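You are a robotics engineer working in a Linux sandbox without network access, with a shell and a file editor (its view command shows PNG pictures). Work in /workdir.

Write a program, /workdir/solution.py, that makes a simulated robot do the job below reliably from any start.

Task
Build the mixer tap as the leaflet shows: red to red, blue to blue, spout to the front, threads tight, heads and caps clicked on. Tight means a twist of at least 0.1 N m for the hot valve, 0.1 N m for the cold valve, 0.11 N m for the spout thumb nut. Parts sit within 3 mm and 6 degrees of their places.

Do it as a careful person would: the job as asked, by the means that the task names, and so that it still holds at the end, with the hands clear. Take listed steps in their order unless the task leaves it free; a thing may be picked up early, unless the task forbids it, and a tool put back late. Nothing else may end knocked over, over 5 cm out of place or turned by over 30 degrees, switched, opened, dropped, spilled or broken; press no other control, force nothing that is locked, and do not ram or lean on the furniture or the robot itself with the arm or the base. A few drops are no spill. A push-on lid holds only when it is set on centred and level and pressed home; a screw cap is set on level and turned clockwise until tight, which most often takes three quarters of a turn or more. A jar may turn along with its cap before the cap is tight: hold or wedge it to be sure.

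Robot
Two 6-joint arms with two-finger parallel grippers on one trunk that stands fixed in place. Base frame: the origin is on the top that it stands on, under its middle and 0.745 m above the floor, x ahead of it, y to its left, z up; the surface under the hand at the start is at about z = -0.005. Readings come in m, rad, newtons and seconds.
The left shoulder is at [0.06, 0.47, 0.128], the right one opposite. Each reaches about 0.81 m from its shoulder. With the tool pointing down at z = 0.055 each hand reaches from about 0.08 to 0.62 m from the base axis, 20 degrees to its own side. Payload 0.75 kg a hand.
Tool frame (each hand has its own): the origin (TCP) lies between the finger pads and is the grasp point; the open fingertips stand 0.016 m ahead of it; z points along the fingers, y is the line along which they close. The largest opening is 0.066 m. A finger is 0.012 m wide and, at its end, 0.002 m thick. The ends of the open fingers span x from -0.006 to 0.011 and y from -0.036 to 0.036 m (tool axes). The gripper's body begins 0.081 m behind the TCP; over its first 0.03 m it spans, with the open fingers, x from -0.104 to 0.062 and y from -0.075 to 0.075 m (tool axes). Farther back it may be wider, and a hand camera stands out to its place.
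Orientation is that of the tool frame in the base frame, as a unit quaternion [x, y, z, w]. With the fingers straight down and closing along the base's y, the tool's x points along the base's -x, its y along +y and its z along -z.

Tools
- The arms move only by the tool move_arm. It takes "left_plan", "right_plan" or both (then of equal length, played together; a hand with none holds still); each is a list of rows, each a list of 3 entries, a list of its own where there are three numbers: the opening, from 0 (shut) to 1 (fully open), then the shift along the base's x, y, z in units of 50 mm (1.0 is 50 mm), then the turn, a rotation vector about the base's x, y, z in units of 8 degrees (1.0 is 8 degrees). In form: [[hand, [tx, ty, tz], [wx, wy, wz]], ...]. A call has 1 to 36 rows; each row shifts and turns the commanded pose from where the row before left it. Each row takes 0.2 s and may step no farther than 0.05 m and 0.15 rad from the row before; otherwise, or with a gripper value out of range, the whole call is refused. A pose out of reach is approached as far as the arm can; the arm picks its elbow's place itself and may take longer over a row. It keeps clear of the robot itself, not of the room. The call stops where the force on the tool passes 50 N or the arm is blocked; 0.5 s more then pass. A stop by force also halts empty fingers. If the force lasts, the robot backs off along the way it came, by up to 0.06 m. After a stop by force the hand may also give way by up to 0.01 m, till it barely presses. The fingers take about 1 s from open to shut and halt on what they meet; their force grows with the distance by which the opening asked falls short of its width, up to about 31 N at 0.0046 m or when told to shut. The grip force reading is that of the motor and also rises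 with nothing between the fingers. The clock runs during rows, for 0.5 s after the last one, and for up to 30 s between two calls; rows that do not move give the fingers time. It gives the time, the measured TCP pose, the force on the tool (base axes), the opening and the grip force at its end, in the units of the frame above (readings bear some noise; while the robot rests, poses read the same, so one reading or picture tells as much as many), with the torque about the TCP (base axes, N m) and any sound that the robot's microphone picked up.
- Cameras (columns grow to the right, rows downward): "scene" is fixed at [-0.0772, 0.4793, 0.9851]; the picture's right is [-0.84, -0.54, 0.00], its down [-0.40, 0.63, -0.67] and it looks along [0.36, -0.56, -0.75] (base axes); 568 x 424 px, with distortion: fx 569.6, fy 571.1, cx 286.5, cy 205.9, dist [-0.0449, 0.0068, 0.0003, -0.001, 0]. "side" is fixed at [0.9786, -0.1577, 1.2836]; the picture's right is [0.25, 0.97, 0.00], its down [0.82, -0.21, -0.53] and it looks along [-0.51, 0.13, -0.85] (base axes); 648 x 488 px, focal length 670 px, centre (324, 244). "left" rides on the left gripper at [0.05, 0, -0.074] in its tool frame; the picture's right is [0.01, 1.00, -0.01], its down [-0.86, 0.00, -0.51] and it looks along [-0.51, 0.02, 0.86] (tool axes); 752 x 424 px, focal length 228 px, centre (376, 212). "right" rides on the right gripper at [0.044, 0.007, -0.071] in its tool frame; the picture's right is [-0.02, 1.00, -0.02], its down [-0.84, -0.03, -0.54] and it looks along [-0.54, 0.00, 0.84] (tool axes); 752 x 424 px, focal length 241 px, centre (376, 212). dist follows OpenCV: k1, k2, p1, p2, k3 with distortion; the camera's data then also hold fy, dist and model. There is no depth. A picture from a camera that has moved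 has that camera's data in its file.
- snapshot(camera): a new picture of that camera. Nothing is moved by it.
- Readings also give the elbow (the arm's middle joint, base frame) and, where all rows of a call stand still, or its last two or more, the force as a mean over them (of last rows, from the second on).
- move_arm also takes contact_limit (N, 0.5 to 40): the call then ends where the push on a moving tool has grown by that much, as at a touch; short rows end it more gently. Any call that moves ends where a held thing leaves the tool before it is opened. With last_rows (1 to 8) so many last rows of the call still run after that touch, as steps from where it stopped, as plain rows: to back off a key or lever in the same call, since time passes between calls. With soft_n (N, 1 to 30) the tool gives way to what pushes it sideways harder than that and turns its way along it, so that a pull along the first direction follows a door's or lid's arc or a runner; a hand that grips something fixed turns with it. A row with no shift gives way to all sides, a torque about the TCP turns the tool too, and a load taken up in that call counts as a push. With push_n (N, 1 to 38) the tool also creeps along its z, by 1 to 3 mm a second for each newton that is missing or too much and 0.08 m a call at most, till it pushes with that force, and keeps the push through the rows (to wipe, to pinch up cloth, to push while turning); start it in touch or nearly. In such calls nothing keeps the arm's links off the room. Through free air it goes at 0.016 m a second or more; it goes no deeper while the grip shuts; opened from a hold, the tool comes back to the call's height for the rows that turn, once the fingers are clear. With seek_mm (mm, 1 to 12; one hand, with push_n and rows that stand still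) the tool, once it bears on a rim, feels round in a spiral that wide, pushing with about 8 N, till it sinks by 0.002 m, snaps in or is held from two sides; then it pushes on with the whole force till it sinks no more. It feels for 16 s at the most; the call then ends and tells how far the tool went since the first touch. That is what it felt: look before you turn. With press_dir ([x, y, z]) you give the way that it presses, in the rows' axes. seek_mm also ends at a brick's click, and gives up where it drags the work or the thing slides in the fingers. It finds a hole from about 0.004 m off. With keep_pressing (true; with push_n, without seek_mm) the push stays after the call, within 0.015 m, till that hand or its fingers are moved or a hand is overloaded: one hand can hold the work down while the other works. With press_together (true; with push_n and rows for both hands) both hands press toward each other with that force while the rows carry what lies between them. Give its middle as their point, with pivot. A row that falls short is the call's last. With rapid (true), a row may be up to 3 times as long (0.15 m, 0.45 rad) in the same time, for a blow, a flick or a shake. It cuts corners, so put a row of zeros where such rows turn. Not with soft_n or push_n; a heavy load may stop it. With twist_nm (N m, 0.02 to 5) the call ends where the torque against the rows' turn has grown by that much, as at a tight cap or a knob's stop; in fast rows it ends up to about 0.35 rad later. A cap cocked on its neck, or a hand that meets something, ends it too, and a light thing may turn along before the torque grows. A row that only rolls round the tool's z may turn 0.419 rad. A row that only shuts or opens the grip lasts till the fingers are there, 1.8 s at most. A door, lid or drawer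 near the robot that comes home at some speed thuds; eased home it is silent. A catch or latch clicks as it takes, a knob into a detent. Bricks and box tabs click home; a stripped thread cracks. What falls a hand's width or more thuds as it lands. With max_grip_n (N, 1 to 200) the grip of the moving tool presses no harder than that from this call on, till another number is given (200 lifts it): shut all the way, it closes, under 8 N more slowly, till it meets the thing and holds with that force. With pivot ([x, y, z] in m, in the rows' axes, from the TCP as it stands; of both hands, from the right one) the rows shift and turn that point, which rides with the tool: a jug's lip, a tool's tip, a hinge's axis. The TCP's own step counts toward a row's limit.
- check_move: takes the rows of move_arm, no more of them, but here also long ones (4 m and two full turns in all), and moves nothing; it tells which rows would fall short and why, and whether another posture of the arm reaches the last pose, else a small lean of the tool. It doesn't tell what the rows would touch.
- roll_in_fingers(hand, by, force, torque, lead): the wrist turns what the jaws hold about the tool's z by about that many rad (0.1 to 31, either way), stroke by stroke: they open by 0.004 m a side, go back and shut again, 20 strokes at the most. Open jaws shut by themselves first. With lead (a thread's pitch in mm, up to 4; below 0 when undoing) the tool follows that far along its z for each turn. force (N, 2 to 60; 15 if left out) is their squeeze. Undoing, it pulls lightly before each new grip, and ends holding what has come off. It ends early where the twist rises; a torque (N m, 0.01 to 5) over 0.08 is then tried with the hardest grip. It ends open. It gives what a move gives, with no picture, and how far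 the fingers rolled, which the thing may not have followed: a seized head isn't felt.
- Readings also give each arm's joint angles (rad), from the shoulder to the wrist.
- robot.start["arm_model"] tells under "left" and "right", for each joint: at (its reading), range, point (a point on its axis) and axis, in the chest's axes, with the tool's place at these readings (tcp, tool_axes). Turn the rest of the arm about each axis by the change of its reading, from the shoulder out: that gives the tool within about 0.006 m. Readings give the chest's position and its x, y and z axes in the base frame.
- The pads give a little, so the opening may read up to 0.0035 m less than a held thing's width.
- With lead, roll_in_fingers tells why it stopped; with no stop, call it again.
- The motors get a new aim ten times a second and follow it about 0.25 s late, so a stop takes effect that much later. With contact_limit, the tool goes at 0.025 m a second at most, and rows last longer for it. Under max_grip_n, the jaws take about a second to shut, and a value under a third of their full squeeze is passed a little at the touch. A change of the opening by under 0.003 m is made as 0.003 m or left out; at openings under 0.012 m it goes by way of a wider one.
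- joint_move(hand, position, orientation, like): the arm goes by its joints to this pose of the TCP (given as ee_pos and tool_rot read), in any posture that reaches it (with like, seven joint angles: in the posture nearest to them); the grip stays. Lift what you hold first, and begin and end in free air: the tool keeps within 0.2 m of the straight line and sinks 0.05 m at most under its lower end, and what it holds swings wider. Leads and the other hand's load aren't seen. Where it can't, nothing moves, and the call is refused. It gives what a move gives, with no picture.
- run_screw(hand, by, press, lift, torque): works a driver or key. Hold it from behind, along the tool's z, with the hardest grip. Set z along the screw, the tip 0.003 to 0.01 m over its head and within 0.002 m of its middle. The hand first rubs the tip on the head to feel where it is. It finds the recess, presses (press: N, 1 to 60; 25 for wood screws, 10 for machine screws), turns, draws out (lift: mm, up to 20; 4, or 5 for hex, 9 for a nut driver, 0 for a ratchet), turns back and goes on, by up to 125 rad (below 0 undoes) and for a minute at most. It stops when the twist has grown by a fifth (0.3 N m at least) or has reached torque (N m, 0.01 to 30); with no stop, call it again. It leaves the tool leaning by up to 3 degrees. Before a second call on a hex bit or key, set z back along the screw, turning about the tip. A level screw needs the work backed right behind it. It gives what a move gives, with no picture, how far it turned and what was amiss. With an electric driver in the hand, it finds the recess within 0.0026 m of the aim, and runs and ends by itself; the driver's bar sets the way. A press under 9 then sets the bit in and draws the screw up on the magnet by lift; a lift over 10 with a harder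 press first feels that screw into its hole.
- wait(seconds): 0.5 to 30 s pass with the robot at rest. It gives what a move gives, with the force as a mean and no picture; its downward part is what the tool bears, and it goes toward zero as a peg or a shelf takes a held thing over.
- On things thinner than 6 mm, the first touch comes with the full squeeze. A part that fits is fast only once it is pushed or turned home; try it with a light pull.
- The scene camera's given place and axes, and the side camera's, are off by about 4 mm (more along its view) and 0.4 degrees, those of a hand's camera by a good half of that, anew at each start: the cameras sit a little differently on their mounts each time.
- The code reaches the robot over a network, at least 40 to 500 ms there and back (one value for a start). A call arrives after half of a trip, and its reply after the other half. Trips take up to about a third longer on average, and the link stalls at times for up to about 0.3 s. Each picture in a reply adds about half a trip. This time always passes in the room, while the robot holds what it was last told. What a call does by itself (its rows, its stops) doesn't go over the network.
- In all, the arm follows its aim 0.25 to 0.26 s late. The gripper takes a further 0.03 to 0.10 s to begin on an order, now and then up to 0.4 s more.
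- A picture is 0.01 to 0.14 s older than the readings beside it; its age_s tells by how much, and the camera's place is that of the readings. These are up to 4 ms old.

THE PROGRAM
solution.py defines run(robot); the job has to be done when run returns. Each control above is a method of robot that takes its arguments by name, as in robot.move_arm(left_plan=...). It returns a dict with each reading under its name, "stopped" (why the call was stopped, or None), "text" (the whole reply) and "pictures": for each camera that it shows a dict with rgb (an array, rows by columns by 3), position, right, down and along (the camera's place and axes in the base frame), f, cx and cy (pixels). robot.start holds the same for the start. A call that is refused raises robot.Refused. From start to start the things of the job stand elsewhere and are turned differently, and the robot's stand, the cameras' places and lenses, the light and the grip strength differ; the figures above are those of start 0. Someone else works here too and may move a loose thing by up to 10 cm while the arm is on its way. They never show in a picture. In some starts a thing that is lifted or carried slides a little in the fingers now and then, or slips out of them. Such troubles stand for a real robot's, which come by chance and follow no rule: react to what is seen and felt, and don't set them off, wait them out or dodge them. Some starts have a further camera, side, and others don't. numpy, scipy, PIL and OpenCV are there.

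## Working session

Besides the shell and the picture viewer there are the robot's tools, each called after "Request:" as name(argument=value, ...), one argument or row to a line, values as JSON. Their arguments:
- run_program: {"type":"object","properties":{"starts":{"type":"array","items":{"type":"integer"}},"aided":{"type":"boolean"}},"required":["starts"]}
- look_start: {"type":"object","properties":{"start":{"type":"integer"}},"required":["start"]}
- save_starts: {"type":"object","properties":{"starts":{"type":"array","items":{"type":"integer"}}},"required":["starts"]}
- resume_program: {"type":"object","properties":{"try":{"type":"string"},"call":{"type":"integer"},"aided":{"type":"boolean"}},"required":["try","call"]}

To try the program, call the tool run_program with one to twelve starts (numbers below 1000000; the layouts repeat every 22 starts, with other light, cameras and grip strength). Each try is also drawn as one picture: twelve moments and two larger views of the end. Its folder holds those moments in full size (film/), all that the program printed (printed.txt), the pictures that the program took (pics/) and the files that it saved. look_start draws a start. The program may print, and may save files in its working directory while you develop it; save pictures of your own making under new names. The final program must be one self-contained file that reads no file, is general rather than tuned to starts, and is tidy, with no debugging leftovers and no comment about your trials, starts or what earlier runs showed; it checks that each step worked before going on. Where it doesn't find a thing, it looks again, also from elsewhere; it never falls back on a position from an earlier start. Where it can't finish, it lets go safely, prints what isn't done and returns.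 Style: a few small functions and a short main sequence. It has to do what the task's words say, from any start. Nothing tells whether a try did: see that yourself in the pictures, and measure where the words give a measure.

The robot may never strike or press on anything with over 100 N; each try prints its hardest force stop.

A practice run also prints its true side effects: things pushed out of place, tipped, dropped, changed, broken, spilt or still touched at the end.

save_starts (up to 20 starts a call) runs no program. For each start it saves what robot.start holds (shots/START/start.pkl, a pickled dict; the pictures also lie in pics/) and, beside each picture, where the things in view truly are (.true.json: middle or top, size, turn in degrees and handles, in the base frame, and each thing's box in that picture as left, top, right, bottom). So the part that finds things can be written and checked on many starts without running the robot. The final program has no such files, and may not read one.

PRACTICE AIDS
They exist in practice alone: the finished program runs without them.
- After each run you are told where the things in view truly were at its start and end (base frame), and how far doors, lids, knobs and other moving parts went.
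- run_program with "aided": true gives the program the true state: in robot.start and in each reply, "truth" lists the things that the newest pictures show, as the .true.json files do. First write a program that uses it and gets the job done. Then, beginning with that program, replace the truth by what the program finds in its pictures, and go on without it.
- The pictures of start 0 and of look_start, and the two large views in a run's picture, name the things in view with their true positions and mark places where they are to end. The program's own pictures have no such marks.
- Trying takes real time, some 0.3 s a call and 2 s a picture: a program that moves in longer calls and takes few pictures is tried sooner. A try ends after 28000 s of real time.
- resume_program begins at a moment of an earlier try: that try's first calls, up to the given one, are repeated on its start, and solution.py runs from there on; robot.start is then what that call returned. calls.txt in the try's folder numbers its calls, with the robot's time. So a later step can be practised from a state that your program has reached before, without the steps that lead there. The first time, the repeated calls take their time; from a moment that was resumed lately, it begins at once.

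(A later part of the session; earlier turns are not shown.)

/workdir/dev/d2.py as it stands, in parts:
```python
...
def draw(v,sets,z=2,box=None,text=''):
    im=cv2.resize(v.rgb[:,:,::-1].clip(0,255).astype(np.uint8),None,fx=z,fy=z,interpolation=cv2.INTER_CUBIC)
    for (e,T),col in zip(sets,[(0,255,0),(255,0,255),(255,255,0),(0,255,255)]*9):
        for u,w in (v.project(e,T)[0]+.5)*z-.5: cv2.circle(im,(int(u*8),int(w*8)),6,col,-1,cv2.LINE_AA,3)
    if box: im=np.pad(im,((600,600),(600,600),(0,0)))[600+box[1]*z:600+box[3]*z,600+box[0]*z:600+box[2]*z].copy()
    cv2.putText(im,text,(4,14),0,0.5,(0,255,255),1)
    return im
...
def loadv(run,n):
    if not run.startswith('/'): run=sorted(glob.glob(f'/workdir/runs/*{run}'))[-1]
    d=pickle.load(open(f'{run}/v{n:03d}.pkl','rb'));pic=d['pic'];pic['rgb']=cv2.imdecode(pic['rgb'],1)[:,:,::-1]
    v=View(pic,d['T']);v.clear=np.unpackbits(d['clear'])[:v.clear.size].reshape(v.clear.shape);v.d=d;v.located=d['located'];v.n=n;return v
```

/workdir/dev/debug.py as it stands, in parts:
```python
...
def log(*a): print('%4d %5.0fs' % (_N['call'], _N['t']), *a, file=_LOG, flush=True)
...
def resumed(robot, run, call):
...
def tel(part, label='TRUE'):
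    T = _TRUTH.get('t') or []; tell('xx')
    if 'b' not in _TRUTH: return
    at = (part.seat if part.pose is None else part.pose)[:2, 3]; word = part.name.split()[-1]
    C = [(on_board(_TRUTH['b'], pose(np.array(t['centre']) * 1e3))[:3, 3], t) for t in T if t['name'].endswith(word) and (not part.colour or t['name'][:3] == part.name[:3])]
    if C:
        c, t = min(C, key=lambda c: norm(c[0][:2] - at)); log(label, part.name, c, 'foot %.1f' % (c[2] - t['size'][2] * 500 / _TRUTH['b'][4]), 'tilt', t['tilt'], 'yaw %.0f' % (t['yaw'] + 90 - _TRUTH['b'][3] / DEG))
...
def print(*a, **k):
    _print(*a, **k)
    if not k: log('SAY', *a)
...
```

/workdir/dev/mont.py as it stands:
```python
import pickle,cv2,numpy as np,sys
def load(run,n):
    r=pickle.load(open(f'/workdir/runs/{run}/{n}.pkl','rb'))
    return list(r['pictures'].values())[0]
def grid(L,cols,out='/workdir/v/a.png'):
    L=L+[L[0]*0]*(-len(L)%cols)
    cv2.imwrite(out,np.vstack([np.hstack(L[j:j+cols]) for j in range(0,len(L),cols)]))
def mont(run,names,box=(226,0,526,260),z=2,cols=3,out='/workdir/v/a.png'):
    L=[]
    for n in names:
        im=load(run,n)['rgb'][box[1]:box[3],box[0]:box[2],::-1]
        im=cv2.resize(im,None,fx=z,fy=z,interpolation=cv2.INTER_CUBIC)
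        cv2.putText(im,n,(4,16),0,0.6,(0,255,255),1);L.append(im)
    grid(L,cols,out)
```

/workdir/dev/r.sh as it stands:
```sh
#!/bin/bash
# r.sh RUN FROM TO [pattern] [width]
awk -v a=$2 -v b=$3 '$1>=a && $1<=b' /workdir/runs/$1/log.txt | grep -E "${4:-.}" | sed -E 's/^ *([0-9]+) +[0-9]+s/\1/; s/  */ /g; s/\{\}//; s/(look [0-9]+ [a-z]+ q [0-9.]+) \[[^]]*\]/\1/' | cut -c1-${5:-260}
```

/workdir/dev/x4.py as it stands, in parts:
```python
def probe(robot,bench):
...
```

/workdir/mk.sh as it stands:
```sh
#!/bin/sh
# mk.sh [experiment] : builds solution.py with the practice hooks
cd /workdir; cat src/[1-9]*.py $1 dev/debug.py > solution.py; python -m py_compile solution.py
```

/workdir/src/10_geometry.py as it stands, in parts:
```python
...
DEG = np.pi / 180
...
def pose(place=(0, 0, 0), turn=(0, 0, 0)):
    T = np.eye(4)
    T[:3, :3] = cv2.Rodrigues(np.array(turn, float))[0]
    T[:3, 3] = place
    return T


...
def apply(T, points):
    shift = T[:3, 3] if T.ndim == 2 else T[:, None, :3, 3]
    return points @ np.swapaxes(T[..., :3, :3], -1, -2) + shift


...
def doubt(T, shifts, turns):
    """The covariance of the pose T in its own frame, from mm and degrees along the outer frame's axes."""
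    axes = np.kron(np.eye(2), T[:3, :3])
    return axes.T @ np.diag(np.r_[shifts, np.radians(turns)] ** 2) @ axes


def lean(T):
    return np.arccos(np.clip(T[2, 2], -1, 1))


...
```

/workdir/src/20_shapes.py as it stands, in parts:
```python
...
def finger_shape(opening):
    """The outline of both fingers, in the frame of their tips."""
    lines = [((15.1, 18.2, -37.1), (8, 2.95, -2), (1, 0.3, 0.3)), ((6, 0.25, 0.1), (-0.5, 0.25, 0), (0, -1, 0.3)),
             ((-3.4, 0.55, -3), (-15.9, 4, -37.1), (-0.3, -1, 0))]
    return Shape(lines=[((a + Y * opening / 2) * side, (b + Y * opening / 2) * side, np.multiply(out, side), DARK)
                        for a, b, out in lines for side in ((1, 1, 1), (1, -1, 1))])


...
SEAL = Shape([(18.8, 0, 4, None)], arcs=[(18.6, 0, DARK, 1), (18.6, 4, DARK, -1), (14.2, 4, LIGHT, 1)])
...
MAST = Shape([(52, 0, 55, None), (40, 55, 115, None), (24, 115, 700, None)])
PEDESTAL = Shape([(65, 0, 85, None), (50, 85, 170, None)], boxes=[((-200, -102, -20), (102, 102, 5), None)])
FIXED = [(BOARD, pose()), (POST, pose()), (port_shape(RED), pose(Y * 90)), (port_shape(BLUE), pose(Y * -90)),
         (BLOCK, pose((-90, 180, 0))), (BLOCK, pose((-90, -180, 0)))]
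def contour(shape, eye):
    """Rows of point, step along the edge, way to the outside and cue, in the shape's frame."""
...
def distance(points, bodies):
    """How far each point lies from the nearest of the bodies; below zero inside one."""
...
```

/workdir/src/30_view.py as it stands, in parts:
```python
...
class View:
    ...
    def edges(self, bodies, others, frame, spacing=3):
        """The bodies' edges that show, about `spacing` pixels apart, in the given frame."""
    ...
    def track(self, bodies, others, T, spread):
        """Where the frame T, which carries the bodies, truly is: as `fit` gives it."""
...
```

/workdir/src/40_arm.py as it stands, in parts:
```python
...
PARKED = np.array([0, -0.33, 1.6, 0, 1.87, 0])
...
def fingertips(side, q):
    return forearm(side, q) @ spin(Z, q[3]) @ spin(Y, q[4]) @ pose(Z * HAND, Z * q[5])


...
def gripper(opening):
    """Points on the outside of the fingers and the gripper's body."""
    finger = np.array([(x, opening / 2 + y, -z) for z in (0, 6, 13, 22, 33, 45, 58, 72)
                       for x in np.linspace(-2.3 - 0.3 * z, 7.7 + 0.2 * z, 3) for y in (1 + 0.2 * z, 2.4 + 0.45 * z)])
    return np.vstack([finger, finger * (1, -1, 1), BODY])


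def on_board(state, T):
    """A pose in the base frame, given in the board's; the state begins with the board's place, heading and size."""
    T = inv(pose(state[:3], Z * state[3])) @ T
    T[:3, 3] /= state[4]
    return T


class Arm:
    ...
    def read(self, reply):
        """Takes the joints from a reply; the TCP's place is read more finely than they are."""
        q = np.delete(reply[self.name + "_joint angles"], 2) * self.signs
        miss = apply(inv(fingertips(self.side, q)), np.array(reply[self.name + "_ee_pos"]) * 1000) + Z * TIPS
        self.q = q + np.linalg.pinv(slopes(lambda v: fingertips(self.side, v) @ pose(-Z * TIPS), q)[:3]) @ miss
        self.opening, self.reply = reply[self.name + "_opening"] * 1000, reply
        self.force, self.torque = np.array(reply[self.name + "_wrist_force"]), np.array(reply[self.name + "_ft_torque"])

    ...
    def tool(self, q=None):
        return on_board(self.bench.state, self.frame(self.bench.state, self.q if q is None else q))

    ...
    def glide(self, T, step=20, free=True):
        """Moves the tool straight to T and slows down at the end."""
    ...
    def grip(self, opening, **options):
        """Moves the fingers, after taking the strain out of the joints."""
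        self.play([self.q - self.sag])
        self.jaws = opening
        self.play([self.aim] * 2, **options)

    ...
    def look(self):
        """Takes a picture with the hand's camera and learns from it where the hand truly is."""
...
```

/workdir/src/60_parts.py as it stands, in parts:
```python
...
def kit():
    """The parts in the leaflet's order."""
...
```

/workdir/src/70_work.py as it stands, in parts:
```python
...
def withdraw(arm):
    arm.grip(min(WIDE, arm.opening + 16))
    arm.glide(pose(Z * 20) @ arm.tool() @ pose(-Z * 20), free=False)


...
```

Request:
run_program(
  starts=[14,17],
  aided=true,
)

```text
start 14: the program ran to its end; ended at 203 s after 280 calls; force stops 0; side effects: none; picture: runs/041_start14/film.png
truly, at the start (base frame, m): valve seal middle [0.22, 0.04, 0.014], turned 109.0 degrees; valve shroud middle [0.384, 0.158, 0.015], turned 168.0 degrees; valve seal middle [0.243, -0.163, 0.014], turned 108.0 degrees; valve shroud middle [0.331, -0.252, 0.015], turned 158.0 degrees; spout bearing middle [0.314, -0.322, 0.014], turned 85.0 degrees; swivel spout middle [0.436, -0.042, 0.035], turned 7.0 degrees; hot valve middle [0.248, 0.191, 0.016], turned -64.0 degrees; hot tap head middle [0.34, 0.105, 0.02], turned 21.0 degrees; hot index cap middle [0.232, -0.038, 0.011], turned -102.0 degrees; cold valve middle [0.166, -0.275, 0.004], turned -107.0 degrees; cold tap head middle [0.441, -0.225, 0.02], turned -152.0 degrees; cold index cap middle [0.236, -0.113, 0.011], turned -70.0 degrees; spout thumb nut middle [0.248, -0.321, 0.013], turned 111.0 degrees; mixer body middle [0.334, -0.049, 0.08], turned -83.0 degrees
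truly, at the end (base frame, m): valve seal middle [0.219, 0.043, 0.017], turned 102.0 degrees; valve shroud middle [0.384, 0.158, 0.015], turned 168.0 degrees; valve seal middle [0.242, -0.168, 0.015], turned 103.0 degrees; valve shroud middle [0.331, -0.252, 0.015], turned 158.0 degrees; spout bearing middle [0.314, -0.322, 0.014], turned 85.0 degrees; swivel spout middle [0.436, -0.042, 0.035], turned 7.0 degrees; hot valve middle [0.248, 0.19, 0.016], turned -65.0 degrees; hot tap head middle [0.34, 0.105, 0.02], turned 21.0 degrees; hot index cap middle [0.232, -0.038, 0.011], turned -102.0 degrees; cold valve middle [0.166, -0.275, 0.004], turned -107.0 degrees; cold tap head middle [0.44, -0.225, 0.02], turned -152.0 degrees; cold index cap middle [0.236, -0.113, 0.011], turned -70.0 degrees; spout thumb nut middle [0.248, -0.321, 0.013], turned 111.0 degrees; mixer body middle [0.334, -0.049, 0.08], turned -83.0 degrees; mixer tap board middle [0.334, -0.049, 0.015], turned -83.0 degrees; mixer tap leaflet middle [0.586, -0.011, 0.124], turned -83.0 degrees

start 17: the program ran to its end; ended at 222 s after 287 calls; force stops 0; side effects: mixer hot seal is still touched; picture: runs/041_start17/film.png
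truly, at the start (base frame, m): valve seal middle [0.175, 0.08, 0.016], turned -64.0 degrees; valve shroud middle [0.255, 0.159, 0.017], turned -172.0 degrees; valve seal middle [0.195, -0.119, 0.016], turned 94.0 degrees; valve shroud middle [0.303, -0.218, 0.017], turned 49.0 degrees; spout bearing middle [0.263, -0.275, 0.017], turned -69.0 degrees; swivel spout middle [0.385, -0.003, 0.037], turned 6.0 degrees; hot valve middle [0.199, 0.212, 0.019], turned 99.0 degrees; hot tap head middle [0.364, 0.131, 0.022], turned 74.0 degrees; hot index cap middle [0.177, -0.071, 0.014], turned 54.0 degrees; cold valve middle [0.328, -0.316, 0.011], turned 130.0 degrees; cold tap head middle [0.397, -0.152, 0.022], turned -175.0 degrees; cold index cap middle [0.181, 0.033, 0.014], turned 140.0 degrees; spout thumb nut middle [0.431, -0.262, 0.015], turned 150.0 degrees; mixer body middle [0.285, -0.008, 0.082], turned -84.0 degrees; mixer tap board middle [0.285, -0.009, 0.017], turned -84.0 degrees
truly, at the end (base frame, m): valve seal middle [0.168, 0.068, 0.053], turned -63.0 degrees; valve shroud middle [0.255, 0.159, 0.017], turned -172.0 degrees; valve seal middle [0.192, -0.123, 0.018], turned 94.0 degrees; valve shroud middle [0.303, -0.218, 0.017], turned 49.0 degrees; spout bearing middle [0.263, -0.275, 0.017], turned -69.0 degrees; swivel spout middle [0.385, -0.003, 0.037], turned 6.0 degrees; hot valve middle [0.199, 0.212, 0.019], turned 101.0 degrees; hot tap head middle [0.364, 0.131, 0.022], turned 74.0 degrees; hot index cap middle [0.177, -0.071, 0.014], turned 54.0 degrees; cold valve middle [0.328, -0.316, 0.011], turned 114.0 degrees; cold tap head middle [0.397, -0.152, 0.022], turned -175.0 degrees; cold index cap middle [0.181, 0.033, 0.014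], turned 140.0 degrees; spout thumb nut middle [0.431, -0.262, 0.015], turned 150.0 degrees; mixer body middle [0.285, -0.008, 0.082], turned -84.0 degrees; mixer tap board middle [0.285, -0.008, 0.017], turned -84.0 degrees; mixer tap leaflet middle [0.542, 0.058, 0.127], turned -84.0 degrees
```

```bash
cd /workdir/dev; for r in 14 17; do ./r.sh 041_start$r 0 999 'STAGES|look|grip|TRUE|PLAN' 110 | grep -A11 STAGES; done | grep -v '^--'
```

```text
67 STAGES cold seal
68 look 14 right q 0.57 tool [-98.7 -92. 20.7]
68 TRUE cold seal [-100.7 -105.9 12.6] foot 10.6 tilt 33 yaw 189
70 grip 7.7  -> 7.6 0.1 tool [-98.7 -91.9 20.9] scale 1.015
74 look 15 right q 0.56 tool [-98.4 -90.3 19.1]
74 TRUE cold seal [-100.6 -104.9 11.6] foot 9.7 tilt 32 yaw 183
76 grip 0.0 {'max_grip_n': 200} -> 5.0 32.7 tool [-98.9 -91.3 19. ] scale 1.015
77 look 16 right q 0.57 tool [-98.9 -91.1 19.4]
77 TRUE cold seal [-101.7 -105.8 13.6] foot 11.6 tilt 29 yaw 181
79 look 17 right q 0.57 tool [-99.9 -91.8 30.8]
79 TRUE cold seal [-102.8 -106.6 25.3] foot 23.4 tilt 29 yaw 181
81 grip 20.8  -> 20.8 0.1 tool [-100.6 -91.9 31.3] scale 1.015
116 STAGES hot seal
117 look 23 left q 0.63 tool [-94.9 92.1 20.1]
117 TRUE hot seal [-104.5 104.5 11.6] foot 9.7 tilt 33 yaw 187
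119 grip 7.7  -> 6.8 0.3 tool [-94.8 91.4 20.6] scale 1.016
122 look 24 left q 0.61 tool [-94. 90.3 18. ]
122 TRUE hot seal [-102.5 104.2 12.6] foot 10.6 tilt 24 yaw 189
124 grip 0.0 {'max_grip_n': 200} -> 4.8 33.0 tool [-93.8 90.4 18.3] scale 1.016
125 look 25 left q 0.63 tool [-93.7 90.5 18.2]
125 TRUE hot seal [-102.5 104.2 12.6] foot 10.6 tilt 23 yaw 189
127 look 26 left q 0.67 tool [-93.2 90.8 28.9]
127 TRUE hot seal [-102.5 104.2 23.4] foot 21.4 tilt 23 yaw 189
129 grip 20.8  -> 20.8 0.2 tool [-93.4 90.7 29.2] scale 1.016
66 STAGES cold seal
67 look 14 right q 0.68 tool [-102. -91.3 20.2]
67 TRUE cold seal [ -99.1 -105.6 11.5] foot 9.5 tilt 33 yaw 174
69 grip 7.7  -> 8.2 0.0 tool [-102.7 -91.2 20.4] scale 1.001
72 look 15 right q 0.67 tool [-103.3 -90.1 18.1]
72 TRUE cold seal [-101.1 -105.4 11.5] foot 9.5 tilt 33 yaw 165
74 grip 0.0 {'max_grip_n': 200} -> 4.5 32.8 tool [-103.7 -89.6 18.7] scale 1.001
75 look 16 right q 0.64 tool [-104.1 -89.8 18.3]
75 TRUE cold seal [-101.1 -105.4 11.5] foot 9.5 tilt 30 yaw 163
77 look 17 right q 0.65 tool [-104.9 -90.2 30.2]
77 TRUE cold seal [-101. -104.4 22.5] foot 20.5 tilt 37 yaw 168
79 grip 20.2  -> 20.2 0.0 tool [-104.5 -89.1 31.3] scale 1.001
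119 STAGES hot seal
120 look 23 left q 0.64 tool [-94.6 104.5 20.1]
120 TRUE hot seal [-106.1 94.2 11.5] foot 9.5 tilt 33 yaw 23
122 grip 7.7  -> 7.5 0.1 tool [-94.6 104.2 19.9] scale 1.003
129 look 24 left q 0.63 tool [-94.2 105.5 18. ]
129 TRUE hot seal [-106. 95.2 11.5] foot 9.5 tilt 33 yaw 20
131 grip 0.0 {'max_grip_n': 200} -> 5.0 32.8 tool [-92. 106.7 17.8] scale 1.003
132 look 25 left q 0.65 tool [-92. 106.8 17.6]
132 TRUE hot seal [-104.9 96.1 11.5] foot 9.5 tilt 32 yaw 15
134 look 26 left q 0.66 tool [-92.1 109. 24.4]
134 TRUE hot seal [-104.7 98. 18.5] foot 16.5 tilt 32 yaw 16
136 grip 20.8  -> 20.8 0.1 tool [-89.9 109.2 24.4] scale 1.003
```

```bash
cd /workdir/dev; python - <<'E'
from d2 import *
L=[];K=kit()
for run,n in [('041_start14',n) for n in (14,15,16,17)]+[('041_start17',n) for n in (14,15,16,17)]:
    v=loadv(run,n);d=v.d;T=d['tool'];e=v.edges([(SEAL,d['poses'][1])],[],pose(),7)
    f=contour(finger_shape(d['opening']),np.zeros(3));f[:,:3]/=d['state'][4]
    L.append(draw(v,[(e,pose()),(f[::2],T)],3,(313,130,438,250),str(n)))
grid(L,4)
E
for r in 040_start14 040_start17; do ./r.sh $r 0 999 'PLAN cold seal|grip 0.0 .*200|grip 7|TRUE cold seal' 100 | sed 's/{.*}//' | grep -A3 PLAN | grep -v '^--' | sed -E 's/^[0-9]+ //; s/cold seal//; s/cost.*hand//; s/scale.*//; s/foot [0-9.]+//' | paste - - - -; done
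```

```text
PLAN  [-100.4 -106.3 11.9 lean 28.3 to -90]  [-2.5 -16.6 -0.2 lean 0	grip 7.7  -> 7.6 0.0 tool [-98.7 -90.6 21.1] 	grip 0.0  -> 0.0 22.7 tool [-100.3 -89.1 17.9] 	TRUE  [-100.7 -105.9 12.6]  tilt 33 yaw 192
PLAN  [-100.0 -102.7 12.1 lean 23.5 to -85]  [-2.5 -16.6 -0.2 lean 0	grip 7.7  -> 8.6 0.0 tool [-98.4 -87.7 18.3] 	grip 0.0  -> 0.0 26.1 tool [-97.9 -87. 16.4] 	TRUE  [-100.4 -103. 13.6]  tilt 16 yaw 198
PLAN  [-100.1 -107.5 11.3 lean 36.3 to -89]  [-2.5 -16.6 -0.2 lean 0	grip 7.7  -> 7.0 0.0 tool [-99.7 -93.6 20.6] 	grip 0.0  -> 0.0 26.1 tool [-99.4 -92.5 19.9] 	TRUE  [-100.8 -106.9 12.6]  tilt 34 yaw 200
PLAN  [-101.2 -105.4 12.6 lean 31.1 to -88]  [-2.5 -16.6 -0.2 lean 0	grip 7.7  -> 8.6 0.0 tool [-99.4 -90.4 21.1] 	grip 0.0  -> 0.0 25.4 tool [-99.4 -88.8 19.3] 	TRUE  [-100.6 -104.9 12.6]  tilt 29 yaw 199
PLAN  [-101.0 -104.2 13.1 lean 25.3 to -89]  [-2.5 -16.6 -0.2 lean 0	grip 7.7  -> 8.6 0.1 tool [-97.8 -89.7 20. ] 	grip 0.0  -> 0.0 25.7 tool [-98.4 -87.9 18.2] 	TRUE  [-101.5 -103.8 12.6]  tilt 21 yaw 198
PLAN  [-102.2 -103.2 13.9 lean 20.6 to -93]  [-2.5 -16.6 -0.2 lean 0	grip 7.7  -> 7.6 0.1 tool [-99. -88.3 19.7] 	grip 0.0  -> 0.0 25.9 tool [-98.5 -86.2 17.5] 	TRUE  [-102.3 -102.8 13.6]  tilt 18 yaw 191
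PLAN  [-102.0 -101.9 14.0 lean 15.2 to -96]  [-2.5 -16.6 -0.2 lean 0	grip 7.7  -> 7.2 0.1 tool [-99.5 -86.8 18.4] 	grip 0.0  -> 0.0 24.0 tool [-100.2 -84.5 16.7] 	TRUE  [-101.2 -101.9 13.6]  tilt 13 yaw 190
PLAN  [-101.7 -101.2 13.6 lean 12.7 to -94]  [-2.5 -16.6 -0.2 lean 0	grip 7.7  -> 7.4 0.0 tool [-98.7 -85.4 17.1] 	grip 0.0  -> 0.0 25.5 tool [-97.6 -84. 15. ] 	TRUE  [-101.1 -100.9 12.6]  tilt 10 yaw 190
PLAN  [-99.1 -104.8 11.6 lean 29.0 to -71]  [-2.5 -16.6 -0.2 lean 0.	grip 7.7  -> 8.2 0.1 tool [-101.9 -88.5 21. ] 	grip 0.0  -> 0.0 26.0 tool [-102.2 -87. 19. ] 	TRUE  [ -98. -104.7 11.5]  tilt 31 yaw 177
PLAN  [-99.5 -100.8 9.4 lean 13.7 to -47]  [-2.5 -	grip 7.7  -> 8.2 1.2 tool [-107.2 -87.1 15.8] 	grip 0.0  -> 0.0 24.0 tool [-103.8 -90.2 14.8] 	TRUE  [ -98.6 -100.7 9.5]  tilt 0 yaw 169
PLAN  [-99.0 -105.8 11.4 lean 29.5 to -72]  [-2.5 -16.6 -0.2 lean 0.	grip 7.7  -> 8.6 0.1 tool [-102. -90.8 20.8] 	grip 0.0  -> 4.8 33.3 tool [-102.5 -90.8 18.7] 	TRUE  [ 0.5 -90.1 98.1]  tilt 2 yaw 194
```

View /workdir/v/a.png

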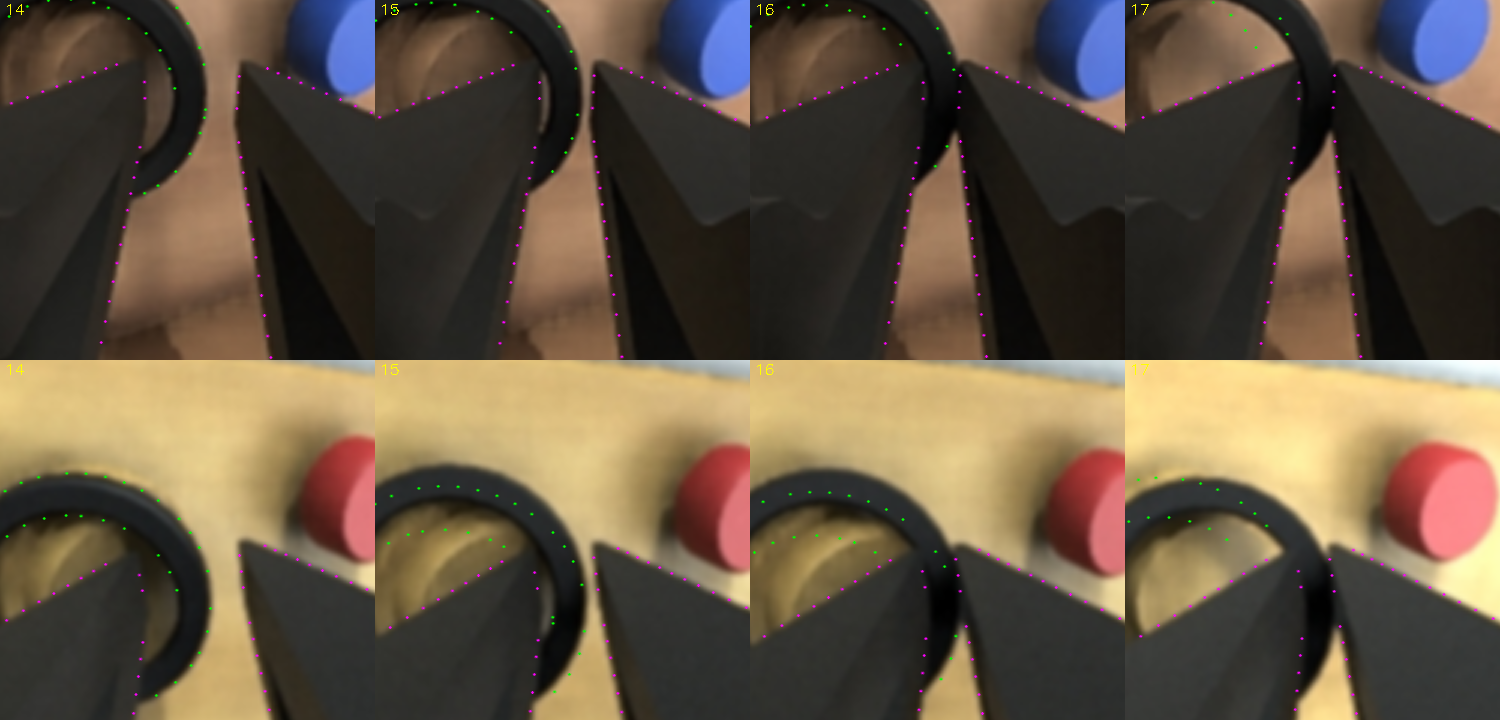

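```bash
cd /workdir/dev; cat > t21.py <<'E'
from d2 import *
import re
np.set_printoptions(precision=1)
R=[]
for run in sorted(glob.glob('/workdir/runs/039*')+glob.glob('/workdir/runs/04[01]*')):
    C={};f=open(run+'/ck.pkl','rb')
    try:
        while True:
            c=pickle.load(f)
            if c[0]<450: C[c[0]]=c
    except EOFError: pass
    part=None;half=None
    for l in open(run+'/log.txt'):
        w=l.split()
        if 'PLAN' in l: part={'hot':0,'cold':1}[w[3]] if w[4]=='seal' else None;half=None;first=None
        if ' look ' in l: n=int(w[3])
        if ' sight ' in l: ns=n
        if 'grip 7.7' in l: half=int(w[0])
        if 'grip 0.0' in l and part is not None:
            ok=float(l.split('->')[1].split()[0])>2
            v=loadv(run,ns);d=v.d;T=d['poses'][part]
            F=max((v.track([(SEAL,T)],FIXED,T,doubt(T,(3,3,3),(3,3,3))) for _ in range(4)),key=lambda r:r[2])[0]
            side=1 if d['arm']=='left' else -1;o=5 if side>0 else 23;st=d['state'];out=[]
            for call in (half or int(w[0]),int(w[0])):
                q=C[call-1][3][side<0]['q'];tool=on_board(st,fingertips(side,q+st[o:o+6]+st[o+6:o+12]))
                for U in (T,F):
                    c=apply(inv(tool)@U,Z*2);out.append(np.array([c[0]-2.5,abs(c[1])-16.6,-c[2]]))
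            R.append((ok,run[-11:],w[0],part,round(lean(T)/DEG),out[0],out[1],out[3] if half else '',(C[int(w[0])][3][side<0]['q']-d['q'])*100))
            part=None
for r in sorted(R,key=lambda r:r[0]): 
    if r[4]>24: print(*r)
E
python t21.py
```

```text
False /039_start1 75 0 33 [-0.3 -0.3  1.8] [-0.2 -0.4  2.2]  [ 2.3  6.8 -0.8  9.   6.1 -7.7]
False /039_start1 92 0 33 [-0.8  0.6  2.1] [-0.9  0.6  1.9]  [ 2.4  7.2 -1.4  8.8  5.1 -8.5]
False /039_start1 110 0 29 [-0.5  0.8  2. ] [-0.5  0.8  1.8]  [ 2.1  7.2 -1.1  4.5  6.7 -4.1]
False /039_start1 128 0 27 [0.5 0.6 2.3] [0.4 0.7 2. ]  [ 2.4  6.4 -0.5  2.1  6.8 -2.4]
False 039_start12 230 1 32 [ 0.  -0.   1.8] [ 0.1 -0.1  1.9]  [ 2.2  6.6  0.6  7.1 -5.4 -7. ]
False 039_start12 247 1 29 [-0.1 -0.8  1.7] [-0.2 -0.8  1.6]  [ 3.1  5.5  1.9  4.8 -6.7 -3.9]
False 039_start12 264 1 33 [-1.6 -0.8  2.3] [-1.6 -0.8  2.1]  [ 3.5  5.6  1.8  5.8 -6.5 -4.9]
False 039_start12 282 1 28 [-0.7 -1.4  2.7] [-0.8 -1.4  2.3]  [ 3.6  5.8  1.   3.5 -6.7 -2.8]
False 039_start12 355 1 36 [-0.7 -0.8  2.4] [-0.5 -1.   2.7]  [ 5.4  5.9 -0.2  3.7 -5.3 -1.9]
False 039_start12 376 1 34 [0.7 0.3 2.4] [0.7 0.3 2.4]  [ 3.   3.3  3.9  4.2  7.  -4.3]
False 039_start12 393 1 35 [0.4 0.3 1.7] [0.5 0.4 1.7]  [ 3.8  3.7  2.8  3.7  6.9 -2.9]
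False 039_start14 250 1 33 [0.4 0.9 1.9] [0.5 0.9 2. ]  [ 2.9  7.1 -0.4  8.4 -5.3 -7.7]
False 039_start14 267 1 33 [-0.3 -0.7  1.7] [-0.3 -0.6  1.5]  [ 2.7  7.6 -0.7  8.  -5.  -6.5]
False 039_start14 289 1 33 [-0.8 -0.4  2. ] [-0.9 -0.3  1.6]  [ 2.9  7.4 -0.7  7.5 -5.6 -6.7]
False 039_start14 308 1 33 [0.3 0.1 2.5] [0.2 0.1 2. ]  [ 3.2  7.7 -0.7  7.4 -6.1 -8.2]
False 039_start14 327 1 31 [0.1 0.7 1.5] [0.1 0.8 1.2]  [ 3.2  6.2  0.5  7.8 -6.6 -6.8]
False 039_start14 347 1 31 [-0.6 -0.6  1.9] [-0.7 -0.6  1.6]  [ 3.   6.9 -0.5  5.5 -5.  -5.9]
False 039_start14 366 1 32 [-1.8 -0.1  2.1] [-1.8 -0.1  1.9]  [ 3.4  6.3  0.4  6.6 -5.3 -6.3]
False 039_start15 73 0 32 [-2.1 -1.1 -9.7] [-2.  -1.1 -9.6]  [ 0.9  3.2 -0.4  1.7 -0.9 -1.7]
False 039_start15 96 0 33 [-0.6  0.5  1.6] [-0.5  0.5  1.7]  [ 2.8  4.4 -0.6  2.6  4.8 -1.7]
False /039_start9 188 1 33 [0.8 0.8 1.5] [0.8 0.7 1.5]  [-1.7  6.6 -0.7 -7.4 -3.9  7.4]
False 040_start14 191 1 32 [-1.   0.1  1.5] [-1.   0.1  1.5] [-1.9  0.3  5.2] [ 3.3  8.  -0.2  7.8 -5.1 -7.6]
False 040_start14 259 1 35 [-1.6  0.2  2.5] [-1.6  0.2  2.4] [-1.3 -0.5  4.3] [ 4.7  6.9 -0.3  8.  -7.  -6.2]
False 040_start14 280 1 31 [-0.1  0.3  1.8] [-0.2  0.3  1.3] [-0.4  0.6  3.5] [ 3.8  7.7 -0.3  6.  -7.1 -4.1]
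False 040_start17 188 1 30 [0.5 1.8 2.1] [0.5 1.7 2.2] [0.2 0.9 4.8] [ 2.5  6.4  1.3 10.5 -8.  -9.8]
True 039_start10 71 0 32 [ 0.  -0.3  1.8] [ 0.2 -0.4  2. ]  [-1.2  6.8 -1.2 -6.9 -4.2  7. ]
True 039_start12 68 0 33 [0.8 0.2 1.7] [0.9 0.1 1.9]  [-1.3  6.6 -1.8 -5.1 -3.6  4.5]
True 039_start14 107 0 32 [-0.4  1.1  1.9] [-0.2  0.9  2.4]  [-1.3  7.  -2.6 -4.1 -3.5  3.7]
True 039_start15 159 0 32 [ 0.7 -0.4  1.3] [ 1.  -0.5  2.2]  [ 2.9  5.4 -0.4  4.9  4.8 -3.8]
True 039_start15 263 1 31 [ 0.6 -0.1  1.8] [ 0.7 -0.   1.7]  [-2.6  6.4 -0.4 -6.1 -4.7  5.3]
True /039_start9 75 0 33 [1.  0.1 2.2] [1.  0.1 2.3]  [-1.6  6.2 -1.2 -5.  -3.3  5. ]
True /039_start9 205 1 33 [-0.2  0.2  1.6] [-0.1  0.2  1.9]  [-3.9  4.8  0.7 -4.2 -6.1  2.1]
True /040_start1 84 0 32 [ 0.5 -0.1  2.2] [ 0.7 -0.2  2.6] [-0.1  0.1  4.9] [  2.3   7.2   0.5  10.5   7.7 -10.7]
True /040_start1 201 1 34 [0.7 1.6 2. ] [0.8 1.5 2.2] [1.4 0.3 4.3] [ -5.1   8.3  -0.4 -11.6  -8.7  10.2]
True 040_start11 76 0 32 [-1.   0.1  2.1] [-1.   0.1  2.1] [-1.  -0.5  4.3] [ 2.4  6.3  0.4  6.6 -5.9 -5.4]
True 040_start11 187 1 32 [0.7 0.5 2.2] [0.7 0.5 2.4] [1.3 1.3 5.3] [  3.4   8.6   0.4  11.8  -7.3 -10.4]
True 040_start12 74 0 33 [-0.3  0.2  1.9] [-0.2  0.1  2.1] [-0.2  0.2  4.4] [-0.7  6.7 -0.1 -8.5 -7.   7.7]
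True 040_start12 194 1 32 [-0.7  0.1  2.1] [-0.6  0.1  2.2] [0.7 0.9 4.4] [ 2.7  7.2  1.1  8.8 -6.7 -7.6]
True 040_start14 73 0 32 [ 0.3 -0.2  1.5] [ 0.4 -0.3  1.8] [0.9 0.3 4.3] [ 1.9  7.5 -2.1  4.8 -5.6 -3.2]
True 040_start15 79 0 31 [0.1 0.6 1.3] [0.1 0.5 1.1] [0.1 1.1 3.9] [ 2.7  5.9  1.1  9.9  8.1 -8.7]
True 040_start15 202 1 32 [0.1 0.5 1.8] [0.2 0.5 2. ] [1.2 0.8 4.1] [-2.7  6.   1.2 -9.4 -7.1  8.8]
True 040_start17 78 0 32 [-0.1  0.7  2.2] [0.  0.6 2.5] [-0.1  0.1  4.7] [ 1.7  1.   6.4  0.9 -5.9 -0.5]
True 040_start17 295 1 32 [-0.6  0.5  1.3] [-0.5  0.5  1.4] [-1.6  1.2  3.8] [ 3.   6.2  1.6  8.2 -8.  -6.9]
True 041_start14 76 1 32 [-1.  -0.5  1.8] [-1.  -0.5  1.8] [-1.  -0.9  4.3] [ 2.8  6.9  1.5 10.3 -7.5 -9.1]
True 041_start14 124 0 31 [0.2 0.6 1.9] [0.3 0.6 2.2] [0.8 0.7 5.3] [ 2.1  6.6 -0.3  8.3 -7.5 -7.2]
True 041_start17 74 1 32 [0.1 0.2 1.5] [0.1 0.3 1.5] [-1.9  0.1  4. ] [ 2.9  6.4  1.6  9.8 -6.9 -9. ]
True 041_start17 131 0 33 [-0.   0.3  2.5] [0.1 0.3 2.8] [0.4 1.6 5.4] [ 2.1  0.1  8.   1.2 -7.4 -1.9]
```

```bash
cd /workdir; for r in runs/039* runs/040*; do echo -n "$r: "; grep PRESS $r/log.txt | awk '{printf "%s%s %s, ", substr($4,1,1), substr($5,1,4), $6}'; echo; done; grep -hE 'look (14|23|13|22) ' runs/041*/log.txt | cut -c1-130;  grep -hE 'look (26|27|28|29|30|31|32) ' runs/040_start14/log.txt | cut -c1-130
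```

```text
runs/039_start1: 
runs/039_start10: hseal 0.7, cseal 0.3, hvalv 1.9, cvalv 1.1, hhead 0.7, chead 0.4, hcap 0.1, ccap -0.5, tnut -0.2, 
runs/039_start12: hseal 3.0, hseal 0.7, 
runs/039_start14: hseal 0.4, 
runs/039_start15: hseal 0.1, cseal 0.8, hvalv 1.6, cvalv 1.6, hhead 2.1, chead 0.8, hcap 0.3, ccap 0.3, tnut 0.3, 
runs/039_start9: hseal 0.5, cseal 0.1, hvalv 1.9, cvalv 1.0, hhead 1.0, chead 0.6, hcap 1.1, ccap 0.0, tnut 0.2, 
runs/040_start1: hseal 1.7, cseal 0.0, hvalv 1.4, cvalv 1.1, hhead 0.2, chead 0.3, hcap 0.6, ccap -0.2, tnut 0.3, 
runs/040_start11: hseal 0.3, cseal -0.1, hvalv 1.7, 
runs/040_start12: hseal 0.4, cseal -0.4, hvalv 1.8, 
runs/040_start14: hseal 0.1, 
runs/040_start15: hseal 0.0, cseal 0.9, hvalv 2.1, cvalv 2.5, hhead 1.2, chead 1.9, hcap 0.1, ccap 0.7, tnut 1.3, 
runs/040_start17: hseal 0.6, cseal 0.7, hvalv 1.3, cvalv 1.6, hhead 0.7, chead 1.3, hcap 0.0, ccap 0.3, tnut 0.5, 
  63   124s   look 13 right q 0.66 [-0.0 0.2 0.1 | -0.0 -0.1 0.1] tool [ -97.2 -102.4   40.5]
  68   130s   look 14 right q 0.57 [0.0 -0.5 -0.0 | -0.0 -0.1 0.1] tool [-98.7 -92.   20.7]
 111   183s   look 22 left q 0.66 [0.2 0.6 0.6 | -0.0 0.0 0.1] tool [-103.5   99.8   39. ]
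 117   189s   look 23 left q 0.63 [0.3 0.3 0.5 | 0.0 -0.0 0.0] tool [-94.9  92.1  20.1]
  62   130s   look 13 right q 0.75 [0.0 -0.2 0.2 | -0.0 -0.0 0.0] tool [ -97.7 -100.7   40. ]
  67   136s   look 14 right q 0.68 [-0.2 -0.1 -0.1 | -0.1 -0.0 0.0] tool [-102.   -91.3   20.2]
 114   196s   look 22 left q 0.60 [-0.2 0.2 0.2 | 0.1 0.0 -0.0] tool [-102.8   94.8   39. ]
 120   203s   look 23 left q 0.64 [-0.3 0.3 0.2 | 0.1 0.0 -0.0] tool [-94.6 104.5  20.1]
 172   235s   look 26 right q 0.77 [-0.3 -0.7 -0.8 | 0.1 0.1 0.0] tool [ -99.2 -110.4   48. ]
 176   240s   look 27 right q 0.63 [0.1 -0.4 -0.3 | -0.2 -0.3 0.0] tool [ -97.8 -108.    72. ]
 178   242s   look 28 right q 0.67 [0.2 -0.1 -0.3 | -0.0 -0.1 0.1] tool [ -96.2 -101.3   40.5]
 197   265s   look 29 right q 0.66 [0.3 -0.3 -0.1 | -0.0 -0.0 -0.0] tool [-99.4 -99.4  56. ]
 200   268s   look 30 right q 0.68 [-0.1 -0.2 0.3 | 0.0 0.0 -0.1] tool [ -98.7 -101.8   71.7]
 202   270s   look 31 right q 0.55 [0.1 -0.1 -0.2 | -0.1 -0.1 0.1] tool [-97.7 -95.9  39.3]
 217   288s   look 32 right q 0.64 [-0.1 -0.1 0.2 | -0.0 0.0 -0.1] tool [-98.1 -94.8  56.8]
```

```bash
cd /workdir; cat > dev/x5.py <<'E'
def run(robot):
    bench = resumed(robot,'040_start14',189); arm=bench.arms[1]; part=bench.parts[1]; arm.read(robot.start)
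    arm.look();tel(part)
    arm.grip(0,max_grip_n=200);arm.look();tel(part)
    arm.glide(pose(Z*12)@arm.tool());arm.look();tel(part)
    withdraw(arm);arm.look();tel(part)
E
./mk.sh dev/x5.py; cd dev; python - <<'E'
from d2 import *
import re,collections
D=sum((pickle.load(open(f,'rb')) for f in glob.glob('/workdir/runs/041*/probe.pkl')),[])
print(collections.Counter(re.sub(r'[0-9.]+','N',t)[:260] for q,t in D).most_common(4))
for name,b,sel in (('ped',[(PEDESTAL,pose((60,-470,0)))],lambda i:i%3),('mast',[(MAST,pose())],lambda i:i%3==0)):
    R=[]
    for i,(q,t) in enumerate(D):
        if sel(i):
            g=gripper(33);P=np.array([apply(fingertips(-1,v),g) for v in np.linspace(PARKED,q,9)[4:]]);d=distance(P,b);k=np.unravel_index(d.argmin(),d.shape)
            R.append((round(d.min()),'body' in t,g[k[1]],P[k]-b[0][1][:3,3],q))
    R.sort(key=lambda r:r[0]);print(name,' '.join('%d%s'%(r[0],'X' if r[1] else '') for r in R if r[0]>-5 and (r[0]<50 or r[1])))
    np.set_printoptions(precision=1)
    for r in [r for r in R if r[1]][-6:]: print(r[0],r[2],r[3].round(),r[4])
E
```

```text
[('every row is in reach', 188), ("right hand would fall short: row N (row N: the arm would meet the robot's body; short by N m and N rad; no clear posture reaches the last pose from here)", 31), ("right hand would fall short: row N, N (row N: the arm would meet the robot's body; short by N m and N rad; no clear posture reaches the last pose from here)", 21), ("right hand would fall short: row N (row N: the arm would meet the robot's body; short by N m and N rad; no clear posture reaches the last pose from here; it does with the tool turned by [-N, N, -N] rad about the base axes)", 19)]
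ped -4 -2X -2X -1X -1X -1X -1X 0X 0 1X 1X 2X 3 3X 3X 4X 4 4X 5X 5X 5X 7X 7X 7X 8X 9X 9X 9X 10X 10X 12 12X 13X 13X 15X 17X 17X 18X 18 19 19 20X 21 21X 23X 24 24X 24X 25X 25X 25X 26X 26 27X 27X 27 28 28 28X 28 29 31X 31X 31 31 32 32X 32 33X 33 33 34X 34X 34 34X 34X 34 35 35 35X 35 35X 36 37 37X 38 38 38 38 38 39 39 40 40 42 42 42 42X 43 43 43 43 44 44 46 46 47 47 47 47 47 48 48 48 49 49 49 49 49
34 [  7.7 -18.9   0. ] [121.  53.  33.] [ 0.5 -0.4  2.6 -0.1  1.1  1.9]
34 [ -8.9  28.8 -22. ] [-17.  98.  84.] [ 1.9 -0.3  2.5 -0.1  1.3 -1.5]
35 [  62.  -30. -135.] [ 90.  17. 107.] [ 0.3 -0.4  2.8 -0.2  0.4  0.6]
35 [  7.7 -18.9   0. ] [127. -38.  30.] [ 0.1 -0.3  2.6 -0.3  1.1  1.3]
37 [ 40.  75. -97.] [ 43.  76. 142.] [ 0.8 -0.4  2.6 -0.2  1.1 -0.5]
42 [-28. -75. -97.] [ 91.  11. 130.] [ 0.5 -0.4  2.6 -0.3  1.   2. ]
mast -4 -3 -2 -2 -1 -1 1 1 1 1 6 6 6 7 8 8 8 11 11 13 15 18 18 19 22 22 22 25 26 27 29 30 30 31 31 31 33 35 38 42 42 43 43 47
-16 [ -54.2  -15.  -135. ] [  5.  -6. 161.] [ 1.7  0.3  1.8 -0.5  0.8 -0.8]
-15 [  28.8  -15.  -135. ] [  3.  -9. 166.] [ 1.7  0.5  1.5 -0.3  1.3  2.2]
-14 [  6.  75. -97.] [ 10.  -1. 160.] [ 1.5  0.5  1.4  0.2  1.  -0.4]
-12 [  62.   15. -135.] [ -3. -11. 164.] [ 1.8  0.3  1.8 -0.5  1.1 -2.6]
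-10 [ 23.  75. -97.] [  5. -13. 133.] [1.5 0.3 1.9 0.  0.8 0.9]
-6 [ 40. -75. -97.] [ 17.  -5. 146.] [1.5 0.7 1.2 0.1 1.5 2.1]
```

Request:
resume_program(
  try="040_start14",
  call=189,
  aided=true,
)

```text
start 14: the program ran to its end; ended at 265 s after 10 calls; force stops 0; side effects: none; picture: runs/042_start14/film.png
truly, at the start (base frame, m): valve seal middle [0.22, 0.04, 0.014], turned 109.0 degrees; valve shroud middle [0.384, 0.158, 0.015], turned 168.0 degrees; valve seal middle [0.243, -0.163, 0.014], turned 108.0 degrees; valve shroud middle [0.331, -0.252, 0.015], turned 158.0 degrees; spout bearing middle [0.314, -0.322, 0.014], turned 85.0 degrees; swivel spout middle [0.436, -0.042, 0.035], turned 7.0 degrees; hot valve middle [0.248, 0.191, 0.016], turned -64.0 degrees; hot tap head middle [0.34, 0.105, 0.02], turned 21.0 degrees; hot index cap middle [0.232, -0.038, 0.011], turned -102.0 degrees; cold valve middle [0.166, -0.275, 0.004], turned -107.0 degrees; cold tap head middle [0.441, -0.225, 0.02], turned -152.0 degrees; cold index cap middle [0.236, -0.113, 0.011], turned -70.0 degrees; spout thumb nut middle [0.248, -0.321, 0.013], turned 111.0 degrees; mixer body middle [0.334, -0.049, 0.08], turned -83.0 degrees
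truly, at the end (base frame, m): valve seal middle [0.323, 0.042, 0.102], turned -172.0 degrees; valve shroud middle [0.384, 0.158, 0.015], turned 168.0 degrees; valve seal middle [0.245, -0.166, 0.017], turned 113.0 degrees; valve shroud middle [0.332, -0.253, 0.015], turned 158.0 degrees; spout bearing middle [0.315, -0.322, 0.014], turned 85.0 degrees; swivel spout middle [0.436, -0.042, 0.035], turned 7.0 degrees; hot valve middle [0.248, 0.19, 0.016], turned -65.0 degrees; hot tap head middle [0.34, 0.105, 0.02], turned 21.0 degrees; hot index cap middle [0.232, -0.038, 0.011], turned -102.0 degrees; cold valve middle [0.166, -0.275, 0.004], turned -107.0 degrees; cold tap head middle [0.441, -0.225, 0.02], turned -152.0 degrees; cold index cap middle [0.236, -0.113, 0.011], turned -70.0 degrees; spout thumb nut middle [0.248, -0.321, 0.013], turned 111.0 degrees; mixer body middle [0.334, -0.049, 0.08], turned -83.0 degrees; mixer tap board middle [0.334, -0.049, 0.015], turned -83.0 degrees; mixer tap leaflet middle [0.586, -0.011, 0.124], turned -83.0 degrees
```

```bash
cd /workdir/dev; cut -c1-130 ../runs/042_start14/log.txt; python - <<'E'
from d2 import *
L=[];K=kit()
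for run,n in [('042_start14',n) for n in (1,2,3)]:
    v=loadv(run,n);d=v.d;T=d['tool'];e=v.edges([(SEAL,d['poses'][1])],[],pose(),7)
    v.rgb=255*(d['pic']['rgb']/255.)**.55
    L.append(draw(v,[(e,pose())],4,(300,110,425,250),str(n)))
grid(L,3)
E
```

```text
 190     0s   look 1 right q 0.60 [-0.0 -0.5 0.0 | -0.0 -0.1 0.0] tool [-100.   -88.9   18.6]
 190     0s TRUE cold seal [-100.4 -103.    13.6] foot 11.6 tilt 17 yaw 196
 192   259s   grip 0.0 {'max_grip_n': 200} -> 0.0 21.9 tool [-100.2  -89.1   18.2] scale 1.017
 193   259s   look 2 right q 0.48 [0.4 -0.1 0.3 | -0.0 -0.1 0.1] tool [-100.4  -89.    18.4]
 193   259s TRUE cold seal [-100.4 -103.    13.6] foot 11.6 tilt 17 yaw 196
 195   261s   look 3 right q 0.57 [0.4 -0.4 0.4 | -0.0 -0.1 0.0] tool [-101.3  -88.9   31.1]
 195   261s TRUE cold seal [-100.4 -103.    13.6] foot 11.6 tilt 17 yaw 196
 197   263s   grip 16.0 {} -> 16.0 0.1 tool [-101.   -89.5   31. ] scale 1.017
 199   265s   look 4 right q 0.61 [-0.6 0.2 -0.1 | -0.0 0.1 -0.1] tool [-100.4 -100.1   67.5]
 199   265s TRUE cold seal [-100.4 -103.    13.6] foot 11.6 tilt 17 yaw 196
 199   265s END real 244 s, cpu 1 s
```

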